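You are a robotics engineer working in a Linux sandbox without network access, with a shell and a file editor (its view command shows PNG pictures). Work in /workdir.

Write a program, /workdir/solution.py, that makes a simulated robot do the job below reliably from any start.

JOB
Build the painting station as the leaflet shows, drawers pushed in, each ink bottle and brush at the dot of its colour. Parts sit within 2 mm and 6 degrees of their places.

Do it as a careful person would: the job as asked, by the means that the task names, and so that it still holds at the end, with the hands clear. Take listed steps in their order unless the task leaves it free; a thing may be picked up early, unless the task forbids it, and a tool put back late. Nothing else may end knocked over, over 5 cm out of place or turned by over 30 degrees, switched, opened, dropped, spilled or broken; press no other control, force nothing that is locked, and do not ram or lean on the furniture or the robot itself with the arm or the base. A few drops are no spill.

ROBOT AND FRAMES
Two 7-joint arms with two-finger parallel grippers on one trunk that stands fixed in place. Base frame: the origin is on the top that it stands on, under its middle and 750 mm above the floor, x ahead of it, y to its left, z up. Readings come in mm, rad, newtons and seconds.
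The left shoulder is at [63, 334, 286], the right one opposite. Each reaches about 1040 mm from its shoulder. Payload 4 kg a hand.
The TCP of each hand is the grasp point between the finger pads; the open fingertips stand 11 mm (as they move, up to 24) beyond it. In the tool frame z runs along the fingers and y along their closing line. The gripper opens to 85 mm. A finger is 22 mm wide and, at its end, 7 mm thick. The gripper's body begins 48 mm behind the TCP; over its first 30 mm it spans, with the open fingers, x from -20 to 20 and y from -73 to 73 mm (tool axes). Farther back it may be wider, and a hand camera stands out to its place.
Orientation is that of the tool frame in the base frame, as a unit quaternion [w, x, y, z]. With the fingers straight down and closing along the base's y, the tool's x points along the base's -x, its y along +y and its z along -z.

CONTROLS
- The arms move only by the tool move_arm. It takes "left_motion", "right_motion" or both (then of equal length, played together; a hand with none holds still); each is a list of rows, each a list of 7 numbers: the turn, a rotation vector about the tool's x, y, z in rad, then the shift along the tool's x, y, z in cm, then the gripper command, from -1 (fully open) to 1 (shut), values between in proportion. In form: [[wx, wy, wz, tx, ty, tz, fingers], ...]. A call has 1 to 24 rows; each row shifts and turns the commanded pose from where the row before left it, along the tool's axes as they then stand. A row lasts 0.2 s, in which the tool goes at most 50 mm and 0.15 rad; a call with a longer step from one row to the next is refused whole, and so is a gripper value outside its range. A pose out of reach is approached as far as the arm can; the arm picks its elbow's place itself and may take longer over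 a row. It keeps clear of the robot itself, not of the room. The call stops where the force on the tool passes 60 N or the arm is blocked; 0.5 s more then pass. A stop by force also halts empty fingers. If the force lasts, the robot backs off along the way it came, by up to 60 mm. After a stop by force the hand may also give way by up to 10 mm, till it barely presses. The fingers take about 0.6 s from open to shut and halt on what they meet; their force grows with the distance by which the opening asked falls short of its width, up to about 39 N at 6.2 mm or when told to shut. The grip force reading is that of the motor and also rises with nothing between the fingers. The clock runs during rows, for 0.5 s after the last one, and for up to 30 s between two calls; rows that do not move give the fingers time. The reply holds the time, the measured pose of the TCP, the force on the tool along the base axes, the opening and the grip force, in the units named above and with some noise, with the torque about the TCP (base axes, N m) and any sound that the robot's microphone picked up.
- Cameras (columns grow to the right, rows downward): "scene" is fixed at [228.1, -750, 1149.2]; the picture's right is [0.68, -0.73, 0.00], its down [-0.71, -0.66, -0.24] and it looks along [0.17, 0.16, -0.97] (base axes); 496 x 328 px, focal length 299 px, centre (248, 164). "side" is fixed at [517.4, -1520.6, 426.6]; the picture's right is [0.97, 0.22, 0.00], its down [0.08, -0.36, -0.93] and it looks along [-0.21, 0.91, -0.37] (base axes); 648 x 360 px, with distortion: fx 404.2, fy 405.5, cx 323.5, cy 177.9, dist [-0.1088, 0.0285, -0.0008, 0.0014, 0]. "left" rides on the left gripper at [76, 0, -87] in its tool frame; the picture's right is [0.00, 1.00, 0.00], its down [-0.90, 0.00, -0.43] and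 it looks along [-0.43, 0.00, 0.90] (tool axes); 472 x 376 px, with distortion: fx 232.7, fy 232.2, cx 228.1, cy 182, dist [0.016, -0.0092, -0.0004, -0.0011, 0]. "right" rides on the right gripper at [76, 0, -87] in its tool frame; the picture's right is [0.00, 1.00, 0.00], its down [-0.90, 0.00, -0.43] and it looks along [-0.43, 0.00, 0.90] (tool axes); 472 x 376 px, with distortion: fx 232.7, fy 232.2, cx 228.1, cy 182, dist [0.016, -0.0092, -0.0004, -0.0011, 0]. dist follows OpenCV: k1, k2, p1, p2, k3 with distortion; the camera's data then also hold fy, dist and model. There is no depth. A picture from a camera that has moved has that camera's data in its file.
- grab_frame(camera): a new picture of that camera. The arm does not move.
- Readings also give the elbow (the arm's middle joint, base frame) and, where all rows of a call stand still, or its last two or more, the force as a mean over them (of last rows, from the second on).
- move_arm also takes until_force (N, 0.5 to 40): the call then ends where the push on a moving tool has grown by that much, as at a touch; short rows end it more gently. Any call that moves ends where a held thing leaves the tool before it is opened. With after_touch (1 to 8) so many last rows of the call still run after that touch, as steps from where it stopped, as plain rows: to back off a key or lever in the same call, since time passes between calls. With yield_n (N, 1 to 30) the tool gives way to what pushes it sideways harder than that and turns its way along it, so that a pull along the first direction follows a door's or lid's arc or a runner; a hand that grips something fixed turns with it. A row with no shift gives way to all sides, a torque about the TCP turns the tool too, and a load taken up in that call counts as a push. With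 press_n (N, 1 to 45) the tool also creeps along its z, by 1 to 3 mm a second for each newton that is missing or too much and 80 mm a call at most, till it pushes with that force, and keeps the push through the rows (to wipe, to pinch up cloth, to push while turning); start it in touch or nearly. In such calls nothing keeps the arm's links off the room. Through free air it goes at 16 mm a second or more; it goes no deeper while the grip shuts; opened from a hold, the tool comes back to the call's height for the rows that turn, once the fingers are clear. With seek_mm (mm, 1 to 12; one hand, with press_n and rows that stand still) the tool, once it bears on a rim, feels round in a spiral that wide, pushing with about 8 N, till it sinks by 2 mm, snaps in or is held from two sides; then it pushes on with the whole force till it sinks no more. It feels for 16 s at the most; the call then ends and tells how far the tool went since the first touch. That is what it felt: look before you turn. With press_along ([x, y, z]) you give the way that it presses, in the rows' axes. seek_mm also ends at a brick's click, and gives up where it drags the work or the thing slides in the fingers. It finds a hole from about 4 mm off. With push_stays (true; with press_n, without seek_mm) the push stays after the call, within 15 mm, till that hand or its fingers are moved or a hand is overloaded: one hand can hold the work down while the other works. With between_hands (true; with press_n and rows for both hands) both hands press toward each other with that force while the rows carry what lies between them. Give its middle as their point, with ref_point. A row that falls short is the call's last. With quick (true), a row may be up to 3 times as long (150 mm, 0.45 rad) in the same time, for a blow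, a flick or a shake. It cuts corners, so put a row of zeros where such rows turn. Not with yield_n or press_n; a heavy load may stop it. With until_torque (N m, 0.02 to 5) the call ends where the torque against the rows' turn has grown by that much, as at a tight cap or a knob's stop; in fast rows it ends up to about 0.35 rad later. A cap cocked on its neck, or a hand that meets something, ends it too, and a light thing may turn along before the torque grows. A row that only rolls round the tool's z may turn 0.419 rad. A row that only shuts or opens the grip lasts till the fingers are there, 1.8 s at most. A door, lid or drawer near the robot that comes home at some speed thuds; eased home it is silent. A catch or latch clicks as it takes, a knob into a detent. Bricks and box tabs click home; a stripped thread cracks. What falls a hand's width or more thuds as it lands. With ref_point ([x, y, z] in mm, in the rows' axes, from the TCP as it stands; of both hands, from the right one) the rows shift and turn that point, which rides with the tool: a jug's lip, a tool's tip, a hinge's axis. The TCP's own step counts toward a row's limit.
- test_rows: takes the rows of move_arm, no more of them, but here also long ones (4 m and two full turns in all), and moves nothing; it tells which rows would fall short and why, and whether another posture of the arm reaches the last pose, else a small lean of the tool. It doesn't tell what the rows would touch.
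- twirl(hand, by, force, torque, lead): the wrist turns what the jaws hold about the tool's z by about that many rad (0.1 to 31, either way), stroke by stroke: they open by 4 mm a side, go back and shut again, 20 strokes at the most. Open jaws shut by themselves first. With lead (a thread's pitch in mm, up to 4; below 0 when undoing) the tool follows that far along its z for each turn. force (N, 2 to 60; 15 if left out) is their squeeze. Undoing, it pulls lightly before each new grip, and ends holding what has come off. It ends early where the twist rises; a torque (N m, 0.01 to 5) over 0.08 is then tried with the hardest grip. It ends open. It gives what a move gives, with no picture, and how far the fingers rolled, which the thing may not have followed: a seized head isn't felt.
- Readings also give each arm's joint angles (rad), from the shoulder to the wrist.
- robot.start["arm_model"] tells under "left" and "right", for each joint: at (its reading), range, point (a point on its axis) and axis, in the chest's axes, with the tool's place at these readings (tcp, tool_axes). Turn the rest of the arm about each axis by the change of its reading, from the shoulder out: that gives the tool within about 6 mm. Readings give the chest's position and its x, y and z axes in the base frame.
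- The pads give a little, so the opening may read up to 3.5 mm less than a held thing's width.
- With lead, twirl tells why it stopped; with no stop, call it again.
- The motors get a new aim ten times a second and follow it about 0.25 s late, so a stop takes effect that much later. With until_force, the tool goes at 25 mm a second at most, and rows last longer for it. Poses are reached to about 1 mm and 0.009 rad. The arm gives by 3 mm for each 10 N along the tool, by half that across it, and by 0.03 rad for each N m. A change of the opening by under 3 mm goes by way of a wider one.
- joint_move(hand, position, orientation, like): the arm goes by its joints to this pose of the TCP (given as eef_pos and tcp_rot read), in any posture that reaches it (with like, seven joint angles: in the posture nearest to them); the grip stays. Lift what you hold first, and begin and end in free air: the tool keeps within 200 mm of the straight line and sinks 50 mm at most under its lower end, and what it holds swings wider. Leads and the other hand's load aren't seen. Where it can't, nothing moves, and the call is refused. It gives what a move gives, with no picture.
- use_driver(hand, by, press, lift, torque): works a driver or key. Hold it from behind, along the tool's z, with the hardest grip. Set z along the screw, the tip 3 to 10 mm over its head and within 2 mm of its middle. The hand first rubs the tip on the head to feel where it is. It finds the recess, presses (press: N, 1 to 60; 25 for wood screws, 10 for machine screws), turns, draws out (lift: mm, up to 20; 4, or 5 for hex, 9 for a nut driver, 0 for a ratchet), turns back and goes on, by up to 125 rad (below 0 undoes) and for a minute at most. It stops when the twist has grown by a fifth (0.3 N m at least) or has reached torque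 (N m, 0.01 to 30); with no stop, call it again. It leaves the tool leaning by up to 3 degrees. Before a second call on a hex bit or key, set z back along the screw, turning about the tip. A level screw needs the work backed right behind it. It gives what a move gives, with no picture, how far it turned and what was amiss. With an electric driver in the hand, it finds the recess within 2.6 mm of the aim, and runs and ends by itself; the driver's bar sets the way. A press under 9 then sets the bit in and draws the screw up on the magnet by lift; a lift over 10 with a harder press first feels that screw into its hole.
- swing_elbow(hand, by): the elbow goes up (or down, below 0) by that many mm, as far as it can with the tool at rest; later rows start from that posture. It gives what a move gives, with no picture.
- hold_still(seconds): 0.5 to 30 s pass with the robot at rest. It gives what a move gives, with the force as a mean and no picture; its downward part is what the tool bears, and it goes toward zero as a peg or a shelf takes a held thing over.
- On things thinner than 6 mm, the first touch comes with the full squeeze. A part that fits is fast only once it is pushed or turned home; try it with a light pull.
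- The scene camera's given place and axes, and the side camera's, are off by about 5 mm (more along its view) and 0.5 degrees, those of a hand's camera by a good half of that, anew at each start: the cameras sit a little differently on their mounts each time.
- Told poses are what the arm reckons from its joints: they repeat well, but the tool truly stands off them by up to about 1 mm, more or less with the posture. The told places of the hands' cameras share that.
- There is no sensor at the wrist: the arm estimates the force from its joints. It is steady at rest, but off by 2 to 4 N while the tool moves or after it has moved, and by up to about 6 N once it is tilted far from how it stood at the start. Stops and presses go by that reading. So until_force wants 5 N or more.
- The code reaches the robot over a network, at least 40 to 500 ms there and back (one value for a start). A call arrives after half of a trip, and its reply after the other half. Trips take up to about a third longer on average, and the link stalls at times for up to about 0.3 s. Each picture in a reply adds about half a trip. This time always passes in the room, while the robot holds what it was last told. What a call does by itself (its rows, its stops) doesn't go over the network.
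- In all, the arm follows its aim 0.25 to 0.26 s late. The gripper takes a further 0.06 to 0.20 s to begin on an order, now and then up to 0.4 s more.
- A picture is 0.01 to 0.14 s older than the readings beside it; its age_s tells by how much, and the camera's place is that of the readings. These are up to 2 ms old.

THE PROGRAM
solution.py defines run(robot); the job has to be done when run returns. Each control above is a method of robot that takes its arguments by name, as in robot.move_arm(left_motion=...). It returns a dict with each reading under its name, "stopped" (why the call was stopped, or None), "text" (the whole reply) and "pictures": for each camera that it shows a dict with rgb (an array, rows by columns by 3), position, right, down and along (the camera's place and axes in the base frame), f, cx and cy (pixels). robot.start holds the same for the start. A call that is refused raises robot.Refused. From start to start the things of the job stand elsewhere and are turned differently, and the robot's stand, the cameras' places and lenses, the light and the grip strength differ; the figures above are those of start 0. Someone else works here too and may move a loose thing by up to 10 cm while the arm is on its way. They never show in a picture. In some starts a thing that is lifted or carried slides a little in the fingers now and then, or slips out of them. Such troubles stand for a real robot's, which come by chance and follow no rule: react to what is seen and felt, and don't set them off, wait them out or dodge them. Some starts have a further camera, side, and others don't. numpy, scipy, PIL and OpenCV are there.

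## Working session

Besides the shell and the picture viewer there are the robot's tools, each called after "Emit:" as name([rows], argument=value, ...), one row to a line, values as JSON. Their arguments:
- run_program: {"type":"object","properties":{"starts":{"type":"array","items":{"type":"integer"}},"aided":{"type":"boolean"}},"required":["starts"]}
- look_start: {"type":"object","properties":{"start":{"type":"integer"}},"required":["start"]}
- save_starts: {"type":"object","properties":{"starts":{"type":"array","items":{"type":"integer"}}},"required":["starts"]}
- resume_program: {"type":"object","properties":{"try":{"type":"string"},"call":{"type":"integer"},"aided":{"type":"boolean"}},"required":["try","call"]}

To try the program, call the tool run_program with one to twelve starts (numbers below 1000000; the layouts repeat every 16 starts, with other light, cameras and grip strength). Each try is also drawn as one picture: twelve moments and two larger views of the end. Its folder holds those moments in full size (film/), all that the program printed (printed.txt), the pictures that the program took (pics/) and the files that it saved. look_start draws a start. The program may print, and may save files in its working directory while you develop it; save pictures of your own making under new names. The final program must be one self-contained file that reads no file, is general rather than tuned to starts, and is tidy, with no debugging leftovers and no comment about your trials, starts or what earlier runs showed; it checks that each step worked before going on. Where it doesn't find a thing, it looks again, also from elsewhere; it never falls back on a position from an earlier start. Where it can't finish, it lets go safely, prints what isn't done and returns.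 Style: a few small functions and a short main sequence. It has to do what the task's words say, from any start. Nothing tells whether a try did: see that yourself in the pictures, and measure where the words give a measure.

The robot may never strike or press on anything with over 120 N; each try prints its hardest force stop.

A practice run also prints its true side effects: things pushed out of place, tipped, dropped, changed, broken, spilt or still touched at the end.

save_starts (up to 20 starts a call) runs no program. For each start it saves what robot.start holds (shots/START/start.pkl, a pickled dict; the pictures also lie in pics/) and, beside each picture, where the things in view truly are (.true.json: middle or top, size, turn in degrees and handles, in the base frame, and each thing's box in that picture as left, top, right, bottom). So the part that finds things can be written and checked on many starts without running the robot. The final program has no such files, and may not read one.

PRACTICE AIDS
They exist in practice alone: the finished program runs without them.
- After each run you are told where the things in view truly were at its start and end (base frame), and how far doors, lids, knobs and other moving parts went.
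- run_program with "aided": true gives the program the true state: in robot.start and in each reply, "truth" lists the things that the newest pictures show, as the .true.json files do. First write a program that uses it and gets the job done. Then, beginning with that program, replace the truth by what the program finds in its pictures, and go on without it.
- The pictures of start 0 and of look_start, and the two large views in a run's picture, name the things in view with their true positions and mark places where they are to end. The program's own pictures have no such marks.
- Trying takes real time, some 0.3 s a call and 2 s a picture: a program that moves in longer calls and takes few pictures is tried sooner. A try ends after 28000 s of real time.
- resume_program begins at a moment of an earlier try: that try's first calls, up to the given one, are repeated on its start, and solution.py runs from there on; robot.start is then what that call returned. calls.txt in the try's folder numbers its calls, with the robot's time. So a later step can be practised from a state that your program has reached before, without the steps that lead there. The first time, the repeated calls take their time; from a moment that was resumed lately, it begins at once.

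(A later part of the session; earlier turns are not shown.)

```bash
cd /workdir && ls && ls dev src && wc -l src/*.py
```

```text
dev
pics
runs
shots
solution.py
src
start0
tools.py
v
dev:
c005.npy
dims.py
fits.pkl
h.py
hook.py
lg.py
lib0.py
m1.py
m2.py
m3.py
m4.py
mk.py
mounts.pkl
o0.txt
o1.txt
show.py
sol.py
t1.py
t10.py
t11.py
t12.py
t13.py
t14.py
t15.py
t16.py
t2.py
t3.py
t4.py
t5.py
t6.py
t7.py
t8.py
t9.py
v0.py
world0.pkl
world1.pkl
world10.pkl
world11.pkl
world12.pkl
world13.pkl
world14.pkl
world2.pkl
world3.pkl
world4.pkl
world5.pkl
world6.pkl
world7.pkl
world8.pkl
world9.pkl

src:
a_geometry.py
b_parts.py
c_vision.py
d_find.py
e_arm.py
f_plan.py
g_job.py
  154 src/a_geometry.py
  109 src/b_parts.py
  156 src/c_vision.py
  195 src/d_find.py
  111 src/e_arm.py
  138 src/f_plan.py
  297 src/g_job.py
 1160 total
```

```bash
cd /workdir && cat src/g_job.py
```

```text
# ---------------------------------------------------------------- the work

WORK_AREA = (100, 620), (-1170, -130)
SURVEY = [(x, y) for x, ys in ((270, (-960, -720, -500, -280)), (430, (-280, -500, -720, -960))) for y in ys]
DRAWER_SET_DOWN, DRAWER_LET_GO = 61, (34, 41, 48)


class Bench:
    """What is known of the things on the table, and how the hand looks for them."""

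    def __init__(self, robot):
        self.arm, self.parts, self.base = Arm(robot), leaflet(), Thing('base', BASE)
        self.things = [self.base, Thing('rack', RACK), Thing('block', BLOCK),
                       *sorted(self.parts, key=lambda part: part.shape in (DRAWER, POST))]
        self.mat = self.held = self.hold = self.held_width = None

    def place_of(self, thing):
        if thing is self.held:
            return self.arm.tool @ self.hold
        return self.base.at @ thing.goal if thing.fitted else thing.at

    def others(self, *but):
        """The shapes and poses of all things found so far, but for these."""
        return [(thing.shape, self.place_of(thing)) for thing in self.things if thing not in but and thing.at is not None]

    def obstacles(self, *but):
        return ([self.mat] if self.mat else []) + self.others(self.held, *but)

    def hover(self, target):
        """Brings the hand over the target pose, high enough to clear everything on the way."""
        arm, heights = self.arm, Heights(self.arm, self.obstacles(), 10)
        load = hand_skin(round(arm.width if self.held else arm.opening))
        if self.held:
            load = np.vstack([load, carry(self.hold, self.held.shape.points)])
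        path = arm.arc(target)
        floor = 80 if norm(target[:2, 3] - arm.tool[:2, 3]) > 70 else 0
        level = max(at[2, 3] + 15 - heights.gap(at, load, floor) for at in path)
        arm.go(*(raised(at, max(0, level - at[2, 3])) for at in path))
        arm.unwind()

    def look_at(self, place, distance=235):
        """A view from above, the hand leaning as much as its reach demands."""
        x, y = np.subtract(place[:2], self.arm.shoulder[:2])
        leans = (pose((*place[:2], MAT), unit(np.array([y, -x, 0])) * lean) for lean in range(-20, 45, 5))
        self.hover(min((at @ spin(180) @ DOWN @ pose(-UP * distance) for at in leans),
                       key=lambda tool: self.arm.strain(tool) + angle(tool[:3, 2], -UP) / 25))
        return self.arm.look()

    def update(self, chart):
        """Checks the loose things that the chart's views show, and looks for those that are not where they were."""
        loose = [thing for thing in self.things if not thing.fitted and thing is not self.held]
        for thing in loose:
            if thing.at is not None and in_view(thing.shape, thing.at, chart.views, self.others(thing)):
                at, value = locate(thing.shape, thing.at, chart.views, self.others(thing), self.mat)
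                thing.at = at if value > .55 else None
        for thing in loose:
            if thing.at is None:
                thing.at = chart.find(thing.shape, self.others(thing), self.mat)

    def survey(self):
        """Finds the base, measures the camera's mount over it, and finds everything else."""
        arm = self.arm
        arm.go(raised(arm.tool, max(0, 350 - arm.tool[2, 3])))
        for _ in range(3):
            views = [self.look_at(place) for place in SURVEY]
            arm.camera.mat = mat_colour(views)
            chart = Chart(views, *WORK_AREA)
            self.base.at = chart.find_base(chart.find_mat())
            if self.calibrate():
                chart = Chart(views, *WORK_AREA)
                self.mat = chart.find_mat()
                return self.update(chart)
        raise Trouble('the base was not found')

    def calibrate(self):
        x, y = self.base.at[:2, 3] - self.arm.shoulder[:2]
        views = []
        for roll in (135, 45, -45, -135):
            self.hover(pose((*self.base.at[:2, 3], 140)) @ spin(np.degrees(np.arctan2(y, x)) + 180 + roll) @ DOWN)
            views.append(self.arm.look())
        flat = tip_over(self.base.at[:3, 2], UP) @ self.base.at
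        flat[:3, 3] = *self.base.at[:2, 3], MAT
        self.base.at = calibrate(self.arm.camera, views, flat)
        return min(agreement(BASE, self.base.at, [view]) for view in views) > .7

    def search(self, thing, near):
        """Looks for a thing around a place, then all over the table."""
        x, y = np.clip(near[:2], (270, -1000), (450, -280))
        if not self.held:
            self.arm.opening = 85
        self.update(Chart([self.look_at((x, y + side)) for side in (-70, 70)], WORK_AREA[0], (y - 240, y + 240)))
        if thing.at is None:
            self.update(Chart([self.look_at(place) for place in SURVEY], *WORK_AREA))
        if thing.at is None:
            raise Trouble(f'the {thing.name} was not found')

    def measure_hold(self, view, resting=False):
        """Measures how the part lies in the fingers; once lifted, it may slide down or pivot between the pads."""
        shape, others, tool = self.held.shape, self.others(self.held), view.tool
        if abs(self.arm.width - self.held_width) > 3.5:
            raise Trouble('it is not in the fingers')
        across = spin(np.degrees(np.arctan2(-tool[0, 1], tool[1, 1])))
        pivot = pose(carry(tool, UP * (fingertip(self.held_width) - 8))) @ across

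        def measured(spread, reach, down=0, swing=0):
            at = fit(shape, tool @ self.hold, [view], spread, others, reach, pivot, (0, 0, -down, 0, swing, 0))
            return agreement(shape, at, [view], others), inv(tool) @ at

        value, hold = measured((1.5, 1.5, .1, .3, .2, 2) if resting else (.2, .3, 2, .3, 2, .2), 6)
        if value < .62 and not resting:
            tries = [measured((1, .3, 10, .3, 15, .3), 8, down, swing) for down in (-6, 0, 6, 12) for swing in range(-24, 25, 8)]
            value, hold = max([(value + .08, hold), *tries], key=lambda pair: pair[0])
        self.hold = hold

    def measure_goal(self, part, view):
        """The part's goal, measured against the base or, for a bottle, the deck."""
        at = fit(BASE, self.base.at, [view], (2, 2, .3, .15, .15, 1), self.others(self.base), 5)
        if agreement(BASE, at, [view], self.others(self.base)) < .45:
            self.search(self.base, self.base.at[:3, 3])
            raise Trouble('the base was not where it had been')
        self.base.at = at
        if 'bottle' not in part.name:
            return at @ part.goal
        deck = next(thing for thing in self.parts if thing.shape is DECK)
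        at = fit(DECK, self.place_of(deck), [view], (1, 1, .3, .15, .15, .7), self.others(deck), 4)
        return at @ inv(deck.goal) @ part.goal


class Builder(Bench):
    """Takes parts and fits them."""

    def plan(self, part, detour=False):
        goal, planner = self.base.at @ part.goal, Planner(self.arm, part, self.obstacles(part))
        goals = [[goal]]
        if part.shape is DRAWER:
            goals = [[goal @ pose((0, -out, 0)) for out in (end, DRAWER_SET_DOWN)] for end in DRAWER_LET_GO]
        grasps = [Move(0, self.arm.tool, self.hold, self.held_width)] if self.held else planner.grasps(part.at)
        return planner.move(grasps, goals, detour)

    def sight(self, part):
        """Looks closely at a part from where it is to be taken; gives the move for it."""
        for _ in range(4):
            if part.at is None:
                self.search(part, self.arm.tool[:3, 3])
            move = self.plan(part)
            self.arm.opening = min(move.width + OPEN_TO_TAKE + 15, 85)
            self.hover(move.tool @ pose(-UP * 70))
            at, value = locate(part.shape, part.at, [self.arm.look()], self.others(part), self.mat, 4, 6)
            if value > .5:
                part.at = at
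                return self.plan(part)
            self.search(part, part.at[:3, 3])
        raise Trouble('it does not show clearly')

    def take(self, part):
        """Grips a part and lifts it clear."""
        arm, move = self.arm, self.sight(part)
        arm.opening = min(move.width + OPEN_TO_TAKE, 85)
        self.hover(raised(move.tool, 40))
        if not arm.follow([move.tool], .14, until_force=10):
            raise Trouble('the fingers met something beside it')
        arm.set_fingers(0)
        view = arm.look()
        self.held, self.hold, self.held_width = part, inv(arm.tool) @ move.tool @ move.hold, move.width
        self.measure_hold(view, resting=True)
        arm.go(raised(arm.tool, 45), pace=.4)

    def tool_for(self, at):
        return at @ inv(self.hold)

    def let_go(self):
        self.held.at, self.held = self.place_of(self.held), None
        self.arm.set_fingers(self.arm.width + OPEN_TO_LEAVE)
        self.arm.go(raised(self.arm.tool, 50), pace=.5)

    def lower_to(self, at):
        """Brings the held part to a pose and measures its hold there; gives the view."""
        before = self.hold
        self.arm.go(self.tool_for(at), pace=.7)
        view = self.arm.look()
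        self.measure_hold(view)
        if rows_between(before, self.hold) > .6:
            raise Trouble('it has shifted in the fingers')
        return view

    def set_down(self, at):
        self.hover(self.tool_for(raised(at, 20)))
        self.lower_to(raised(at, 20))
        self.arm.follow([self.tool_for(raised(at, z)) for z in (8, -3)], .1, until_force=6)
        self.let_go()

    def line_up(self, part, offset, heights):
        """Lowers the held part in stages toward its goal, so offset, measuring both at each; gives that target."""
        target = self.base.at @ part.goal @ offset
        self.hover(self.tool_for(raised(target, heights[0])))
        for height in heights:
            target = self.measure_goal(part, self.lower_to(raised(target, height))) @ offset
        return target

    def insert(self, part, turn):
        """Puts the held part into its holes and presses it home."""
        arm, target = self.arm, self.line_up(part, turn, [part.sink + 35, part.sink + 7])
        entry = self.tool_for(raised(target, part.sink + 2))
        arm.follow([entry, entry, self.tool_for(raised(target, -3))], .14, until_force=12)
        self.measure_hold(arm.look())
        off = inv(target) @ self.place_of(part)
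        print('   seat', off[:3, 3].round(2), turn_of(off).round(1), bool(arm.stopped))
        if off[2, 3] > 2.5 or angle(off[:3, 2], UP) > 5:
            raise Trouble('it did not go in')
        self.let_go()

    def slide_in(self, drawer, out):
        """Sets the drawer down before its bay and slides it in as far as the fingers allow."""
        arm = self.arm
        start = self.line_up(drawer, pose((0, -DRAWER_SET_DOWN, 0)), [55, 8])
        end = start @ pose((0, DRAWER_SET_DOWN - out, 0))
        if not arm.follow([self.tool_for(raised(at, .5)) for at in (start, start, end)], .14, until_force=10):
            arm.go(self.tool_for(raised(start, 1)), pace=.2)
            raise Trouble('it did not go in')
        self.let_go()

    def push_home(self, drawer, out):
        """Pushes the drawer's knob with the side of the shut fingers."""
        arm, planner = self.arm, Planner(self.arm, drawer, self.obstacles(drawer))
        knob, pads = self.base.at @ drawer.goal @ pose((0, -43, 15)), skin(fingers(0)[0:3:2], 1.5)
        pushes = []
        for turn, side, lean in itertools.product((90, -90), range(-30, 31, 10), (-10, 0, 10)):
            hand = spin(turn) @ DOWN @ pose(turn=(side, lean, 0)) @ pose(UP * (7 - fingertip(0)))
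            points = carry(hand, pads)
            front = points[np.hypot(points[:, 0], points[:, 2]) < 6, 1].max()
            pushes.append([knob @ pose((0, y - front, 0)) @ hand for y in (-out - 6, .7)])
        costs = [sum(planner.cost(tool, 0) for tool in push) + abs(arm.joints(push[0]) - arm.angles)[6] / 300 for push in pushes]
        if min(costs) == np.inf:
            raise Trouble('its knob is out of reach')
        start, end = pushes[np.argmin(costs)]
        arm.opening = 0
        self.hover(raised(start, 40))
        arm.follow([start, start, end], .14, until_force=10)
        print('   push', (inv(end) @ arm.tool)[:3, 3].round(2), bool(arm.stopped))
        back = pose(-8 * knob[:3, 1]) @ arm.tool
        arm.opening = 20
        arm.go(back, raised(back, 50), pace=.5)

    def sits(self, part, view):
        """Whether the view shows the part at its goal; notes where it is seen."""
        goal, others = self.measure_goal(part, view), self.others(part)
        part.at = fit(part.shape, goal, [view], (1, 1, .3, .7, .7, 1), others, 3)
        off, value = inv(goal) @ part.at, agreement(part.shape, part.at, [view], others)
        print('   sits', off[:3, 3].round(2), turn_of(off).round(1), round(value, 2))
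        return value > .4 and norm(carry(off, part.shape.middle) - part.shape.middle) < 2.5

    def advance(self, part, detour):
        """Makes the part's next move: onto the station, or to the mat for another grip."""
        if not self.held:
            self.take(part)
        target = self.plan(part, detour).target
        offset = inv(self.base.at @ part.goal) @ target
        if abs(offset[0, 3]) + abs(offset[2, 3]) > .01:
            return self.set_down(target)
        if part.shape is DRAWER:
            self.slide_in(part, -offset[1, 3])
            self.push_home(part, -offset[1, 3])
        else:
            self.insert(part, offset)
        part.fitted = self.sits(part, self.arm.look())

    def recover(self):
        """Gets the hand into free air after a step has failed."""
        arm = self.arm
        if self.held and abs(arm.width - self.held_width) > 3.5:
            self.held.at = self.held = None
        if not self.held:
            arm.opening = min(max(arm.opening, arm.width + OPEN_TO_LEAVE), 85)
        arm.follow([arm.tool, arm.tool, raised(arm.tool, 30)], .3)

    def fit_part(self, part):
        failures = 0
        for _ in range(12):
            try:
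                self.advance(part, detour=failures % 4 == 3)
            except Trouble as trouble:
                print(f'{part.name}: {trouble}')
                failures += 1
                self.recover()
            if part.fitted:
                return
        raise Trouble(f'the {part.name} could not be fitted')


def run(robot):
    make_room(robot)
    builder = Builder(robot)
    builder.survey()
    for part in builder.parts:
        print(part.name)
        builder.fit_part(part)
    builder.look_at(builder.base.at[:3, 3])
```

```bash
cd /workdir && cat src/a_geometry.py src/b_parts.py src/c_vision.py
```

```text
"""Builds the painting station with the right arm and its hand camera.

Lengths are in mm and angles in degrees; a pose is a 4 x 4 matrix in the robot's base frame.
The station's own axes run along it (x), to its back (y) and up (z).
"""
import collections
import contextlib
import functools
import itertools

import cv2
import numpy as np
from numpy.linalg import inv, norm
from scipy.spatial import ConvexHull
from scipy.spatial.transform import Rotation

UP = np.array([0., 0., 1.])


class Trouble(Exception):
    """A step did not work."""


# ---------------------------------------------------------------- geometry

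def pose(place=(0, 0, 0), turn=(0, 0, 0)):
    """The pose with this place and rotation vector."""
    result = np.eye(4)
    result[:3, :3] = cv2.Rodrigues(np.radians(np.array(turn, float)))[0]
    result[:3, 3] = place
    return result


def spin(angle):
    return pose(turn=(0, 0, angle))


def tilt(angle):
    return pose(turn=(0, angle, 0))


def raised(frame, by):
    return pose(UP * by) @ frame


def carry(frame, points):
    return np.asarray(points) @ frame[:3, :3].T + frame[:3, 3]


def turn_of(frame):
    return Rotation.from_matrix(frame[:3, :3]).as_rotvec(degrees=True)


def unit(vectors):
    return vectors / np.maximum(norm(vectors, axis=-1, keepdims=True), 1e-9)


def angle(a, b):
    return np.degrees(np.arccos(np.clip(np.dot(a, b), -1, 1)))


def tip_over(a, b):
    """The shortest rotation that takes the direction a to b."""
    return pose(turn=unit(np.cross(a, b)) * angle(a, b))


def box(xs, ys, zs):
    return np.array(list(itertools.product(xs, ys, zs)), float)


def slabs(*levels):
    """Corners of a solid from its (length, width, height) cross-sections."""
    return np.vstack([box((-x / 2, x / 2), (-y / 2, y / 2), [z]) for x, y, z in levels])


def ring(x, y, z, diameter):
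    around = np.radians(np.arange(0, 360, 15))
    return np.c_[np.cos(around), np.sin(around), 0 * around] * diameter * .502 + (x, y, z)


def lathe(*levels):
    """Corners of a round solid from its (diameter, height) cross-sections."""
    return np.vstack([ring(0, 0, z, diameter) for diameter, z in levels])


def frame(x, y, z, length, width):
    return slabs((length, width, z))[[0, 1, 3, 2]] + (x, y, 0)


def line(a, b, spacing):
    count = max(1, round(norm(np.subtract(b, a)) / spacing))
    return np.linspace(a, b, 2 * count + 1)[1::2]


class Shape:
    """Convex solids with loops marked on top, underneath or round them, and spots of known colour.

    `floor` is the height at which things rest on or in it.
    """

    def __init__(self, solids, top=(), under=(), bands=(), colours=(), spacing=2.5, round=False, floor=None):
        self.solids, self.round, self.floor = solids, round, floor
        self.rests = [np.eye(4), tilt(90)]
        self.corners = np.vstack(solids)
        self.middle = (self.corners.min(0) + self.corners.max(0)) / 2
        self.radius = norm(self.corners - self.middle, axis=1).max()
        self.colours = [(colour, np.array(spot, float)) for colour, spots in colours for spot in spots]
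        hulls = [ConvexHull(solid) for solid in solids]
        self.planes = [np.unique(hull.equations.round(4), axis=0) for hull in hulls]
        edges = [edge for hull in hulls for edge in self.edges_of(hull)]
        for loops, face in ((top, UP), (under, -UP), (bands, None)):
            for a, b in (pair for loop in loops for pair in zip(loop, np.roll(loop, 1, 0))):
                normal = unit((a + b) * (1, 1, 0)) if face is None else face
                edges.append((a, b, normal, normal))
        rows = np.array([(point, unit(b - a), left, right)
                         for a, b, left, right in edges for point in line(a, b, spacing)])
        joined = sum((rows[:, 0] @ p[:, :3].T + p[:, 3]).max(1) < .05 for p in self.planes) > 1
        self.points, self.tangents, self.left, self.right = rows[~joined].transpose(1, 0, 2)
        bend = (self.left * self.right).sum(1)
        self.crisp = (bend < .35) | (bend > .99999)

    @staticmethod
    def edges_of(hull):
        normals = hull.equations[:, :3]
        for face, k in itertools.product(range(len(normals)), range(3)):
            other = hull.neighbors[face, k]
            if other > face and normals[face] @ normals[other] < .9999:
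                yield (*hull.points[np.delete(hull.simplices[face], k)], normals[face], normals[other])

    def holds(self, points, margin):
        return np.any([(points @ p[:, :3].T + p[:, 3]).max(1) < margin for p in self.planes], 0)

    def hides(self, at, eye, points):
        """Which points this shape covers when it stands at the pose `at` and is seen from `eye`."""
        back = inv(at)
        start, rays = carry(back, eye), carry(back, points) - carry(back, eye)
        covered = np.zeros(len(points), bool)
        near = norm(np.cross(unit(rays), self.middle - start), axis=1) < self.radius
        for planes in self.planes if near.any() else ():
            slope = rays[near] @ planes[:, :3].T
            cut = -(planes[:, :3] @ start + planes[:, 3] + .1) / np.where(slope == 0, 1e-9, slope)
            enter, leave = np.where(slope < 0, cut, 0).max(1), np.where(slope < 0, 1, cut).min(1)
            covered[near] |= enter < np.minimum(leave, 1)
        return covered

    def outline(self, at, eye):
        """Indices of the edge points that show from `eye`, and which of them lie on the silhouette."""
        sight = carry(inv(at), eye) - self.points
        left, right = (self.left * sight).sum(1) > 0, (self.right * sight).sum(1) > 0
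        shown = np.flatnonzero((left != right) | (left & self.crisp))
        shown = shown[~self.hides(at, eye, carry(at, self.points[shown]))]
        return shown, (left != right)[shown]


# ---------------------------------------------------------------- the parts and the hand

INKS = {'yellow': -41, 'orange': -17, 'purple': 17, 'teal': 41}
BRUSHES = {'red': -16, 'blue': 16}
SLOTS = (-112, -54, 4)
POSTS = (30, 114)


def axis(low, high, spacing=8):
    return line((0, 0, low), (0, 0, high), spacing)


def bottle_shape(ink):
    return Shape([lathe((19.5, 0), (20.6, .6), (20.6, 43.5), (18, 46)), lathe((18, 46), (18, 61), (11.5, 65)),
                  lathe((11.5, 65), (9.7, 70), (7.5, 71.3))], bands=[ring(0, 0, 34.2, 20.6)],
                 colours=[(ink, box((-5, 5), (-5, 5), (40, 49, 58)))], round=True)


def brush_shape(colour):
    return Shape([lathe((3.4, 0), (4.8, 3), (6.4, 35), (7.5, 75), (7.4, 95), (6, 117)),
                  lathe((5.8, 117), (4.8, 141)), lathe((5.2, 141), (5.8, 146), (2, 159))],
                 colours=[(colour, axis(36, 114))], round=True)


def holder_shape(length, width, height, floor):
    return Shape([slabs((length, width, 0), (length, width, height))], spacing=4, floor=floor,
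                 colours=[('grey', box(np.linspace(-.3, .3, 4) * length, (-.3 * width, .3 * width), [height]))])


BASE = Shape([slabs((252, 104, 0), (252, 104, 16)), box((-115.5, 7.5), (45, 49), (16, 24))],
             [frame(x, 16, 16, 6.7, 56.7) for x in SLOTS] + [ring(x, 30, 16, 14.7) for x in POSTS]
             + [ring(72 + x, 30, 16, 8.5) for x in BRUSHES.values()] + [ring(72, -22, 16, 39.4)],
             colours=[('wood', box((-100, -50, 0, 35, 110), (-40, -20), [16]))], spacing=4, floor=16)
UPRIGHT = Shape([slabs((4.5, 54.5, 0), (6, 56, 1.5), (6, 56, 43)), slabs((6, 20, 43), (6, 20, 52.5), (3.5, 17.5, 54))],
                colours=[('walnut', box([0], (-20, -7, 7, 20), (16, 28, 40)))])
DECK = Shape([slabs((132, 56, 0), (132, 56, 12))],
             [frame(x, 0, 12, 6.8, 20.6) for x in (-58, 0, 58)]
             + [loop for x in INKS.values() for loop in (ring(x, 5, 12, 21.5), ring(x, -18, 12, 12))],
             [frame(x, 0, 0, 6.8, 20.6) for x in (-58, 0, 58)],
             colours=[(ink, [(x, -18, 12)]) for ink, x in INKS.items()] + [('wood', box((-56, 56), (-19, 21), [12]))],
             floor=12)
DRAWER = Shape([np.vstack([box((-25.5, 25.5), (-28, 24.5), (0, 30)), box((-23.5, 23.5), [28.4], (0, 30))]),
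                carry(pose((0, -28, 15), (90, 0, 0)), lathe((13, 7), (13, 15)))], [frame(0, -1.2, 30, 45.2, 45.6)],
               colours=[('wood', box((-12, 12), [25], [30])), ('walnut', line((0, -37, 15), (0, -41, 15), 2))])
POST = Shape([lathe((12.2, 0), (14, 1.5), (14, 56.2)), lathe((9, 56.2), (9, 65.3), (6.5, 68))],
             colours=[('walnut', box((-3, 3), (-3, 3), (8, 22, 36, 50)))], round=True)
RAIL = Shape([slabs((104, 32, 0), (104, 32, 10))],
             [ring(x, 0, 10, 9.6) for x in (-42, -16, 16, 42)] + list(ring(x, y, 10, 8) for x in (-16, 16) for y in (-10.5, 10.5)),
             [ring(x, 0, 0, 9.6) for x in (-42, -16, 16, 42)],
             colours=[(colour, box([x], (-10.5, 10.5), [10])) for colour, x in BRUSHES.items()]
             + [('wood', box((-30, 30), (-8, 8), [10]))])
POT = Shape([lathe((37, 0), (38, 1), (38, 40))], [ring(0, 0, 40, 34)],
            colours=[('grey', box((-9, 9), (-9, 9), (12, 32)))], round=True)
RACK = holder_shape(120, 68, 14, 4)
BLOCK = holder_shape(78, 30, 34, 5)


def fingertip(opening):
    """How far the fingertips stand beyond the TCP."""
    return np.sqrt(57 ** 2 - (opening / 2 - 5.5) ** 2) - 32.4


def fingers(opening):
    """The solids of the two fingers, their links and the palm, in the tool frame."""
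    y, z = opening / 2, fingertip(opening)
    pad = np.vstack([box((-11, 11), (y, y + 7.5), [z]), box((-11, 11), (y, y + 12.5), (z - 6, z - 37))])
    link = np.vstack([box((-14, 14), (y + 1, y + 14), [z - 37]), box((-14, 14), [y + 32], [z - 44]),
                      box((-19, 19), (5, 68), [-80])])
    return [pad, link, pad * (1, -1, 1), link * (1, -1, 1), slabs((30, 44, -48), (30, 84, -85))]


HAND_BODY = [slabs((40, 140, -80), (76, 80, -102), (92, 92, -160), (92, 92, -340)),
             box((-57, -32), (-19, 19), (-84, -122)), box((62, 102), (-17, 17), (-84, -117))]



OPEN_TO_TAKE, OPEN_TO_LEAVE = 14, 8


def grips(width, depth, points, turns=(0,)):
    """Ways to take a part: its width, how deep in the jaws the pads' aim lies, and that aim as a pose in the part."""
    return [(width, depth, pose(point) @ spin(turn) @ tilt(180)) for point in points for turn in turns]


class Thing:
    """Something on the table; a part also has a goal on the station, into which it sinks by so much."""

    def __init__(self, name, shape, goal=(0, 0, 0), sink=0, grips=()):
        self.name, self.shape, self.goal, self.sink, self.grips = name, shape, pose(goal), sink, grips
        self.turns = [spin(turn) for turn in range(0, 360, 15 if shape.round else 180 if shape is UPRIGHT else 360)]
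        self.rests = shape.rests['brush' in name:]
        self.at, self.fitted = None, False


def leaflet():
    """The parts in the order in which the leaflet fits them."""
    drawer_grips = grips(51, 11, [(0, -16, 21)], (90, -90)) + grips(71.4, 9, [(0, -7.3, 15)], (0, 180))
    return [*(Thing('upright', UPRIGHT, (x, 16, 4), 12, grips(56, 11, [(0, 0, 35)])) for x in SLOTS),
            Thing('deck', DECK, (-54, 16, 47), 11, grips(56, 7, [(0, 0, 8), (-25, 0, 8), (25, 0, 8)], (0, 180))),
            *(Thing('drawer', DRAWER, (x, 16.6, 16), 0, drawer_grips) for x in (-83, -25)),
            *(Thing('post', POST, (x, 30, 4), 12, grips(14, 14, [(0, 0, 44)])) for x in POSTS),
            Thing('rail', RAIL, (72, 30, 60.2), 12, grips(32, 6, [(0, 0, 7), (-20, 0, 7), (20, 0, 7)], (0, 180))),
            Thing('water pot', POT, (72, -22, 10), 6, grips(38, 11, [(0, 0, 29)])),
            *(Thing(f'{ink} bottle', bottle_shape(ink), (x - 54, 21, 51), 8, grips(20.4, 10, [(0, 0, 32)]))
              for ink, x in INKS.items()),
            *(Thing(f'{colour} brush', brush_shape(colour), (72 + x, 30, 4), 66, grips(7.5, 12, [(0, 0, 94)]))
              for colour, x in BRUSHES.items())]


# ---------------------------------------------------------------- measuring in pictures

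def camera_pose(picture):
    axes = np.array([picture['right'], picture['down'], picture['along']], float).T
    return pose(picture['position'], Rotation.from_matrix(axes).as_rotvec(degrees=True))


class Camera:
    """Where the hand camera sits on the tool: as the robot tells it, and as measured."""

    def __init__(self, tool, picture):
        self.told = inv(tool) @ camera_pose(picture)
        self.mount = self.told
        self.mat = np.array([.08, .2, .12])

    @property
    def dark(self):
        """The brightness below which differences are mostly grain."""
        return .06 * float(self.mat[1])


class View:
    """One picture of the hand camera, in linear light."""

    def __init__(self, camera, picture, opening):
        self.camera, self.picture = camera, picture
        self.tool = camera_pose(picture) @ inv(camera.told)
        self.image = (np.asarray(picture['rgb'], np.float32) / 255) ** 2.2
        self.free = np.zeros(self.image.shape[:2], np.float32)
        self.free[4:-4, 4:-4] = 1
        for solid in fingers(opening):
            corners = Shape([solid], spacing=6).points
            pixels = self.project(carry(self.tool, corners))
            cv2.fillConvexPoly(self.free, cv2.convexHull(pixels[pixels[:, 0] > -900].round().astype(np.int32)), 0)
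        self.free = cv2.erode(self.free, np.ones((3, 3)))

    @property
    def eye(self):
        return self.tool @ self.camera.mount

    def project(self, points):
        """Pixels of these points; those far outside the field of view get -999."""
        lens = self.picture
        k1, k2, p1, p2, k3 = lens.get('dist', [0] * 5)
        local = carry(inv(self.eye), points)
        x, y = (local[..., k] / np.maximum(local[..., 2], 1) for k in (0, 1))
        r = x * x + y * y
        bulge = 1 + r * (k1 + r * (k2 + r * k3))
        u = lens['f'] * (x * bulge + 2 * p1 * x * y + p2 * (r + 2 * x * x)) + lens['cx']
        v = lens.get('fy', lens['f']) * (y * bulge + 2 * p2 * x * y + p1 * (r + 2 * y * y)) + lens['cy']
        return np.where((r < 3.5)[..., None], np.stack([u, v], -1), -999)

    def shows(self, points, others):
        """Which points lie in the picture, covered neither by the fingers nor by one of the others."""
        shown = sample(self.free, self.project(points)) > .99
        for other, there in others:
            if shown.any():
                shown[shown] = ~other.hides(there, self.eye[:3, 3], points[shown])
        return shown


def sample(image, pixels):
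    grid = np.asarray(pixels, np.float32)
    if grid.size == 0:
        return np.zeros(grid.shape[:-1] + image.shape[2:], np.float32)
    values = cv2.remap(image, grid.reshape(len(grid), -1, 2), None, cv2.INTER_LINEAR)
    return values.reshape(grid.shape[:-1] + image.shape[2:])


class Edges:
    """The edge points of a shape that a view shows, each paired with an edge in the picture."""

    def __init__(self, view, shape, at, others, reach):
        shown, rim = shape.outline(at, view.eye[:3, 3])
        points = carry(at, shape.points[shown])
        keep = view.shows(points, others)
        shown, rim, points = shown[keep], rim[keep], points[keep]
        pixels = view.project(points)
        along = view.project(points + shape.tangents[shown] @ at[:3, :3].T) - pixels
        outward = view.project(points + (shape.left + shape.right)[shown] @ at[:3, :3].T) - pixels
        self.view, self.points = view, shape.points[shown]
        self.normals = unit(along)[:, ::-1] * (1, -1)
        self.outward = np.sign((outward * self.normals).sum(1)) * rim
        offsets, self.weights = self.search(pixels, unit(along), reach)
        self.found = pixels + self.normals * offsets[:, None]

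    def search(self, pixels, along, reach):
        """For each pixel the offset to a near and clear change of colour across the edge, and its weight."""
        steps = np.arange(-reach - 1, reach + 1.1, .5)
        grid = pixels[:, None] + self.normals[:, None] * steps[:, None]
        profile = sum(sample(self.view.image, grid + along[:, None] * side) for side in (-1, 0, 1)) / 3
        change, dark = profile[:, 2:] - profile[:, :-2], self.view.camera.dark
        slope = norm(change / (profile.mean(1, keepdims=True) + dark), axis=2)
        contrast = norm(change / (profile[:, 1:-1] + dark), axis=2)[:, 1:-1]
        before, here, after = slope[:, :-2], slope[:, 1:-1], slope[:, 2:]
        offsets = steps[2:-2] + .25 * (before - after) / np.minimum(before - 2 * here + after, -1e-9)
        weights = np.clip((contrast - .08) / .2, 0, 1) * (here >= before) * (here > after)
        best = (weights * np.minimum(contrast, .8) * np.exp(-2 * (steps[2:-2] / reach) ** 2)).argmax(1)
        rows = np.arange(len(best))
        return np.clip(offsets[rows, best], -reach, reach), weights[rows, best]

    def misses(self, at):
        return ((self.view.project(carry(at, self.points)) - self.found) * self.normals).sum(1)


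def agreement(shape, at, views, others=(), slack=1):
    """The share of the shape's visible edges that the pictures confirm."""
    edges = [Edges(view, shape, at, others, 2) for view in views]
    hits = np.concatenate([np.sqrt(e.weights) * np.exp(-.5 * (e.misses(at) / slack) ** 2) for e in edges])
    return hits.sum() / (len(hits) + 6)


def adjust(pair_edges, misses, spread, reach, x=None):
    """Robust least squares for numbers x of the given spread, pairing the edges anew as they come closer."""
    spread = np.array(spread, float)
    x = np.zeros(len(spread)) if x is None else x
    for size in np.maximum(reach * np.array([1, .7, .5, .3, .2, 0]), 2).round():
        edges = pair_edges(x, size)
        weights, miss = np.concatenate([e.weights for e in edges]), misses(x, edges)
        slopes = np.stack([(misses(x + nudge, edges) - miss) / .01 for nudge in np.eye(len(x)) * .01], 1)
        step = 0 * x
        for scale in np.array([.6, .4, .25, .25]) * size:
            trust = slopes.T * weights / (1 + ((miss + slopes @ step) / scale) ** 2) / (.3 * size) ** 2
            step = -np.linalg.solve(trust @ slopes + np.diag(spread ** -2), trust @ miss + x / spread ** 2)
        x = x + step
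    return x


def fit(shape, start, views, spread, others=(), reach=6, pivot=None, guess=(0,) * 6):
    """Moves a shape onto its edges; `spread` is how far it may well be off, along and about the axes of `pivot`."""
    pivot = pose(carry(start, shape.middle)) if pivot is None else pivot

    def moved(x):
        return pivot @ pose(x[:3], x[3:6]) @ inv(pivot) @ start

    def misses(x, edges):
        return np.concatenate([e.misses(moved(x)) + e.outward * x[6] for e in edges])

    return moved(adjust(lambda x, size: [Edges(view, shape, moved(x), others, size) for view in views],
                        misses, (*spread, .25), reach, np.array([*guess, 0.])))


def calibrate(camera, views, base):
    """Measures the camera's mount from views of the base that differ by a roll of the wrist."""
    def moved(x):
        camera.mount = camera.told @ pose(x[:3], x[3:6])
        return pose((*x[6:8], 0)) @ base @ pose(turn=x[8:])

    def misses(x, edges):
        at = moved(x)
        return np.concatenate([e.misses(at) for e in edges])

    return moved(adjust(lambda x, size: [Edges(view, BASE, moved(x), (), size) for view in views],
                        misses, (2, 2, 4, .2, .2, .2, 10, 10, .3, .3, 3), 14))
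```

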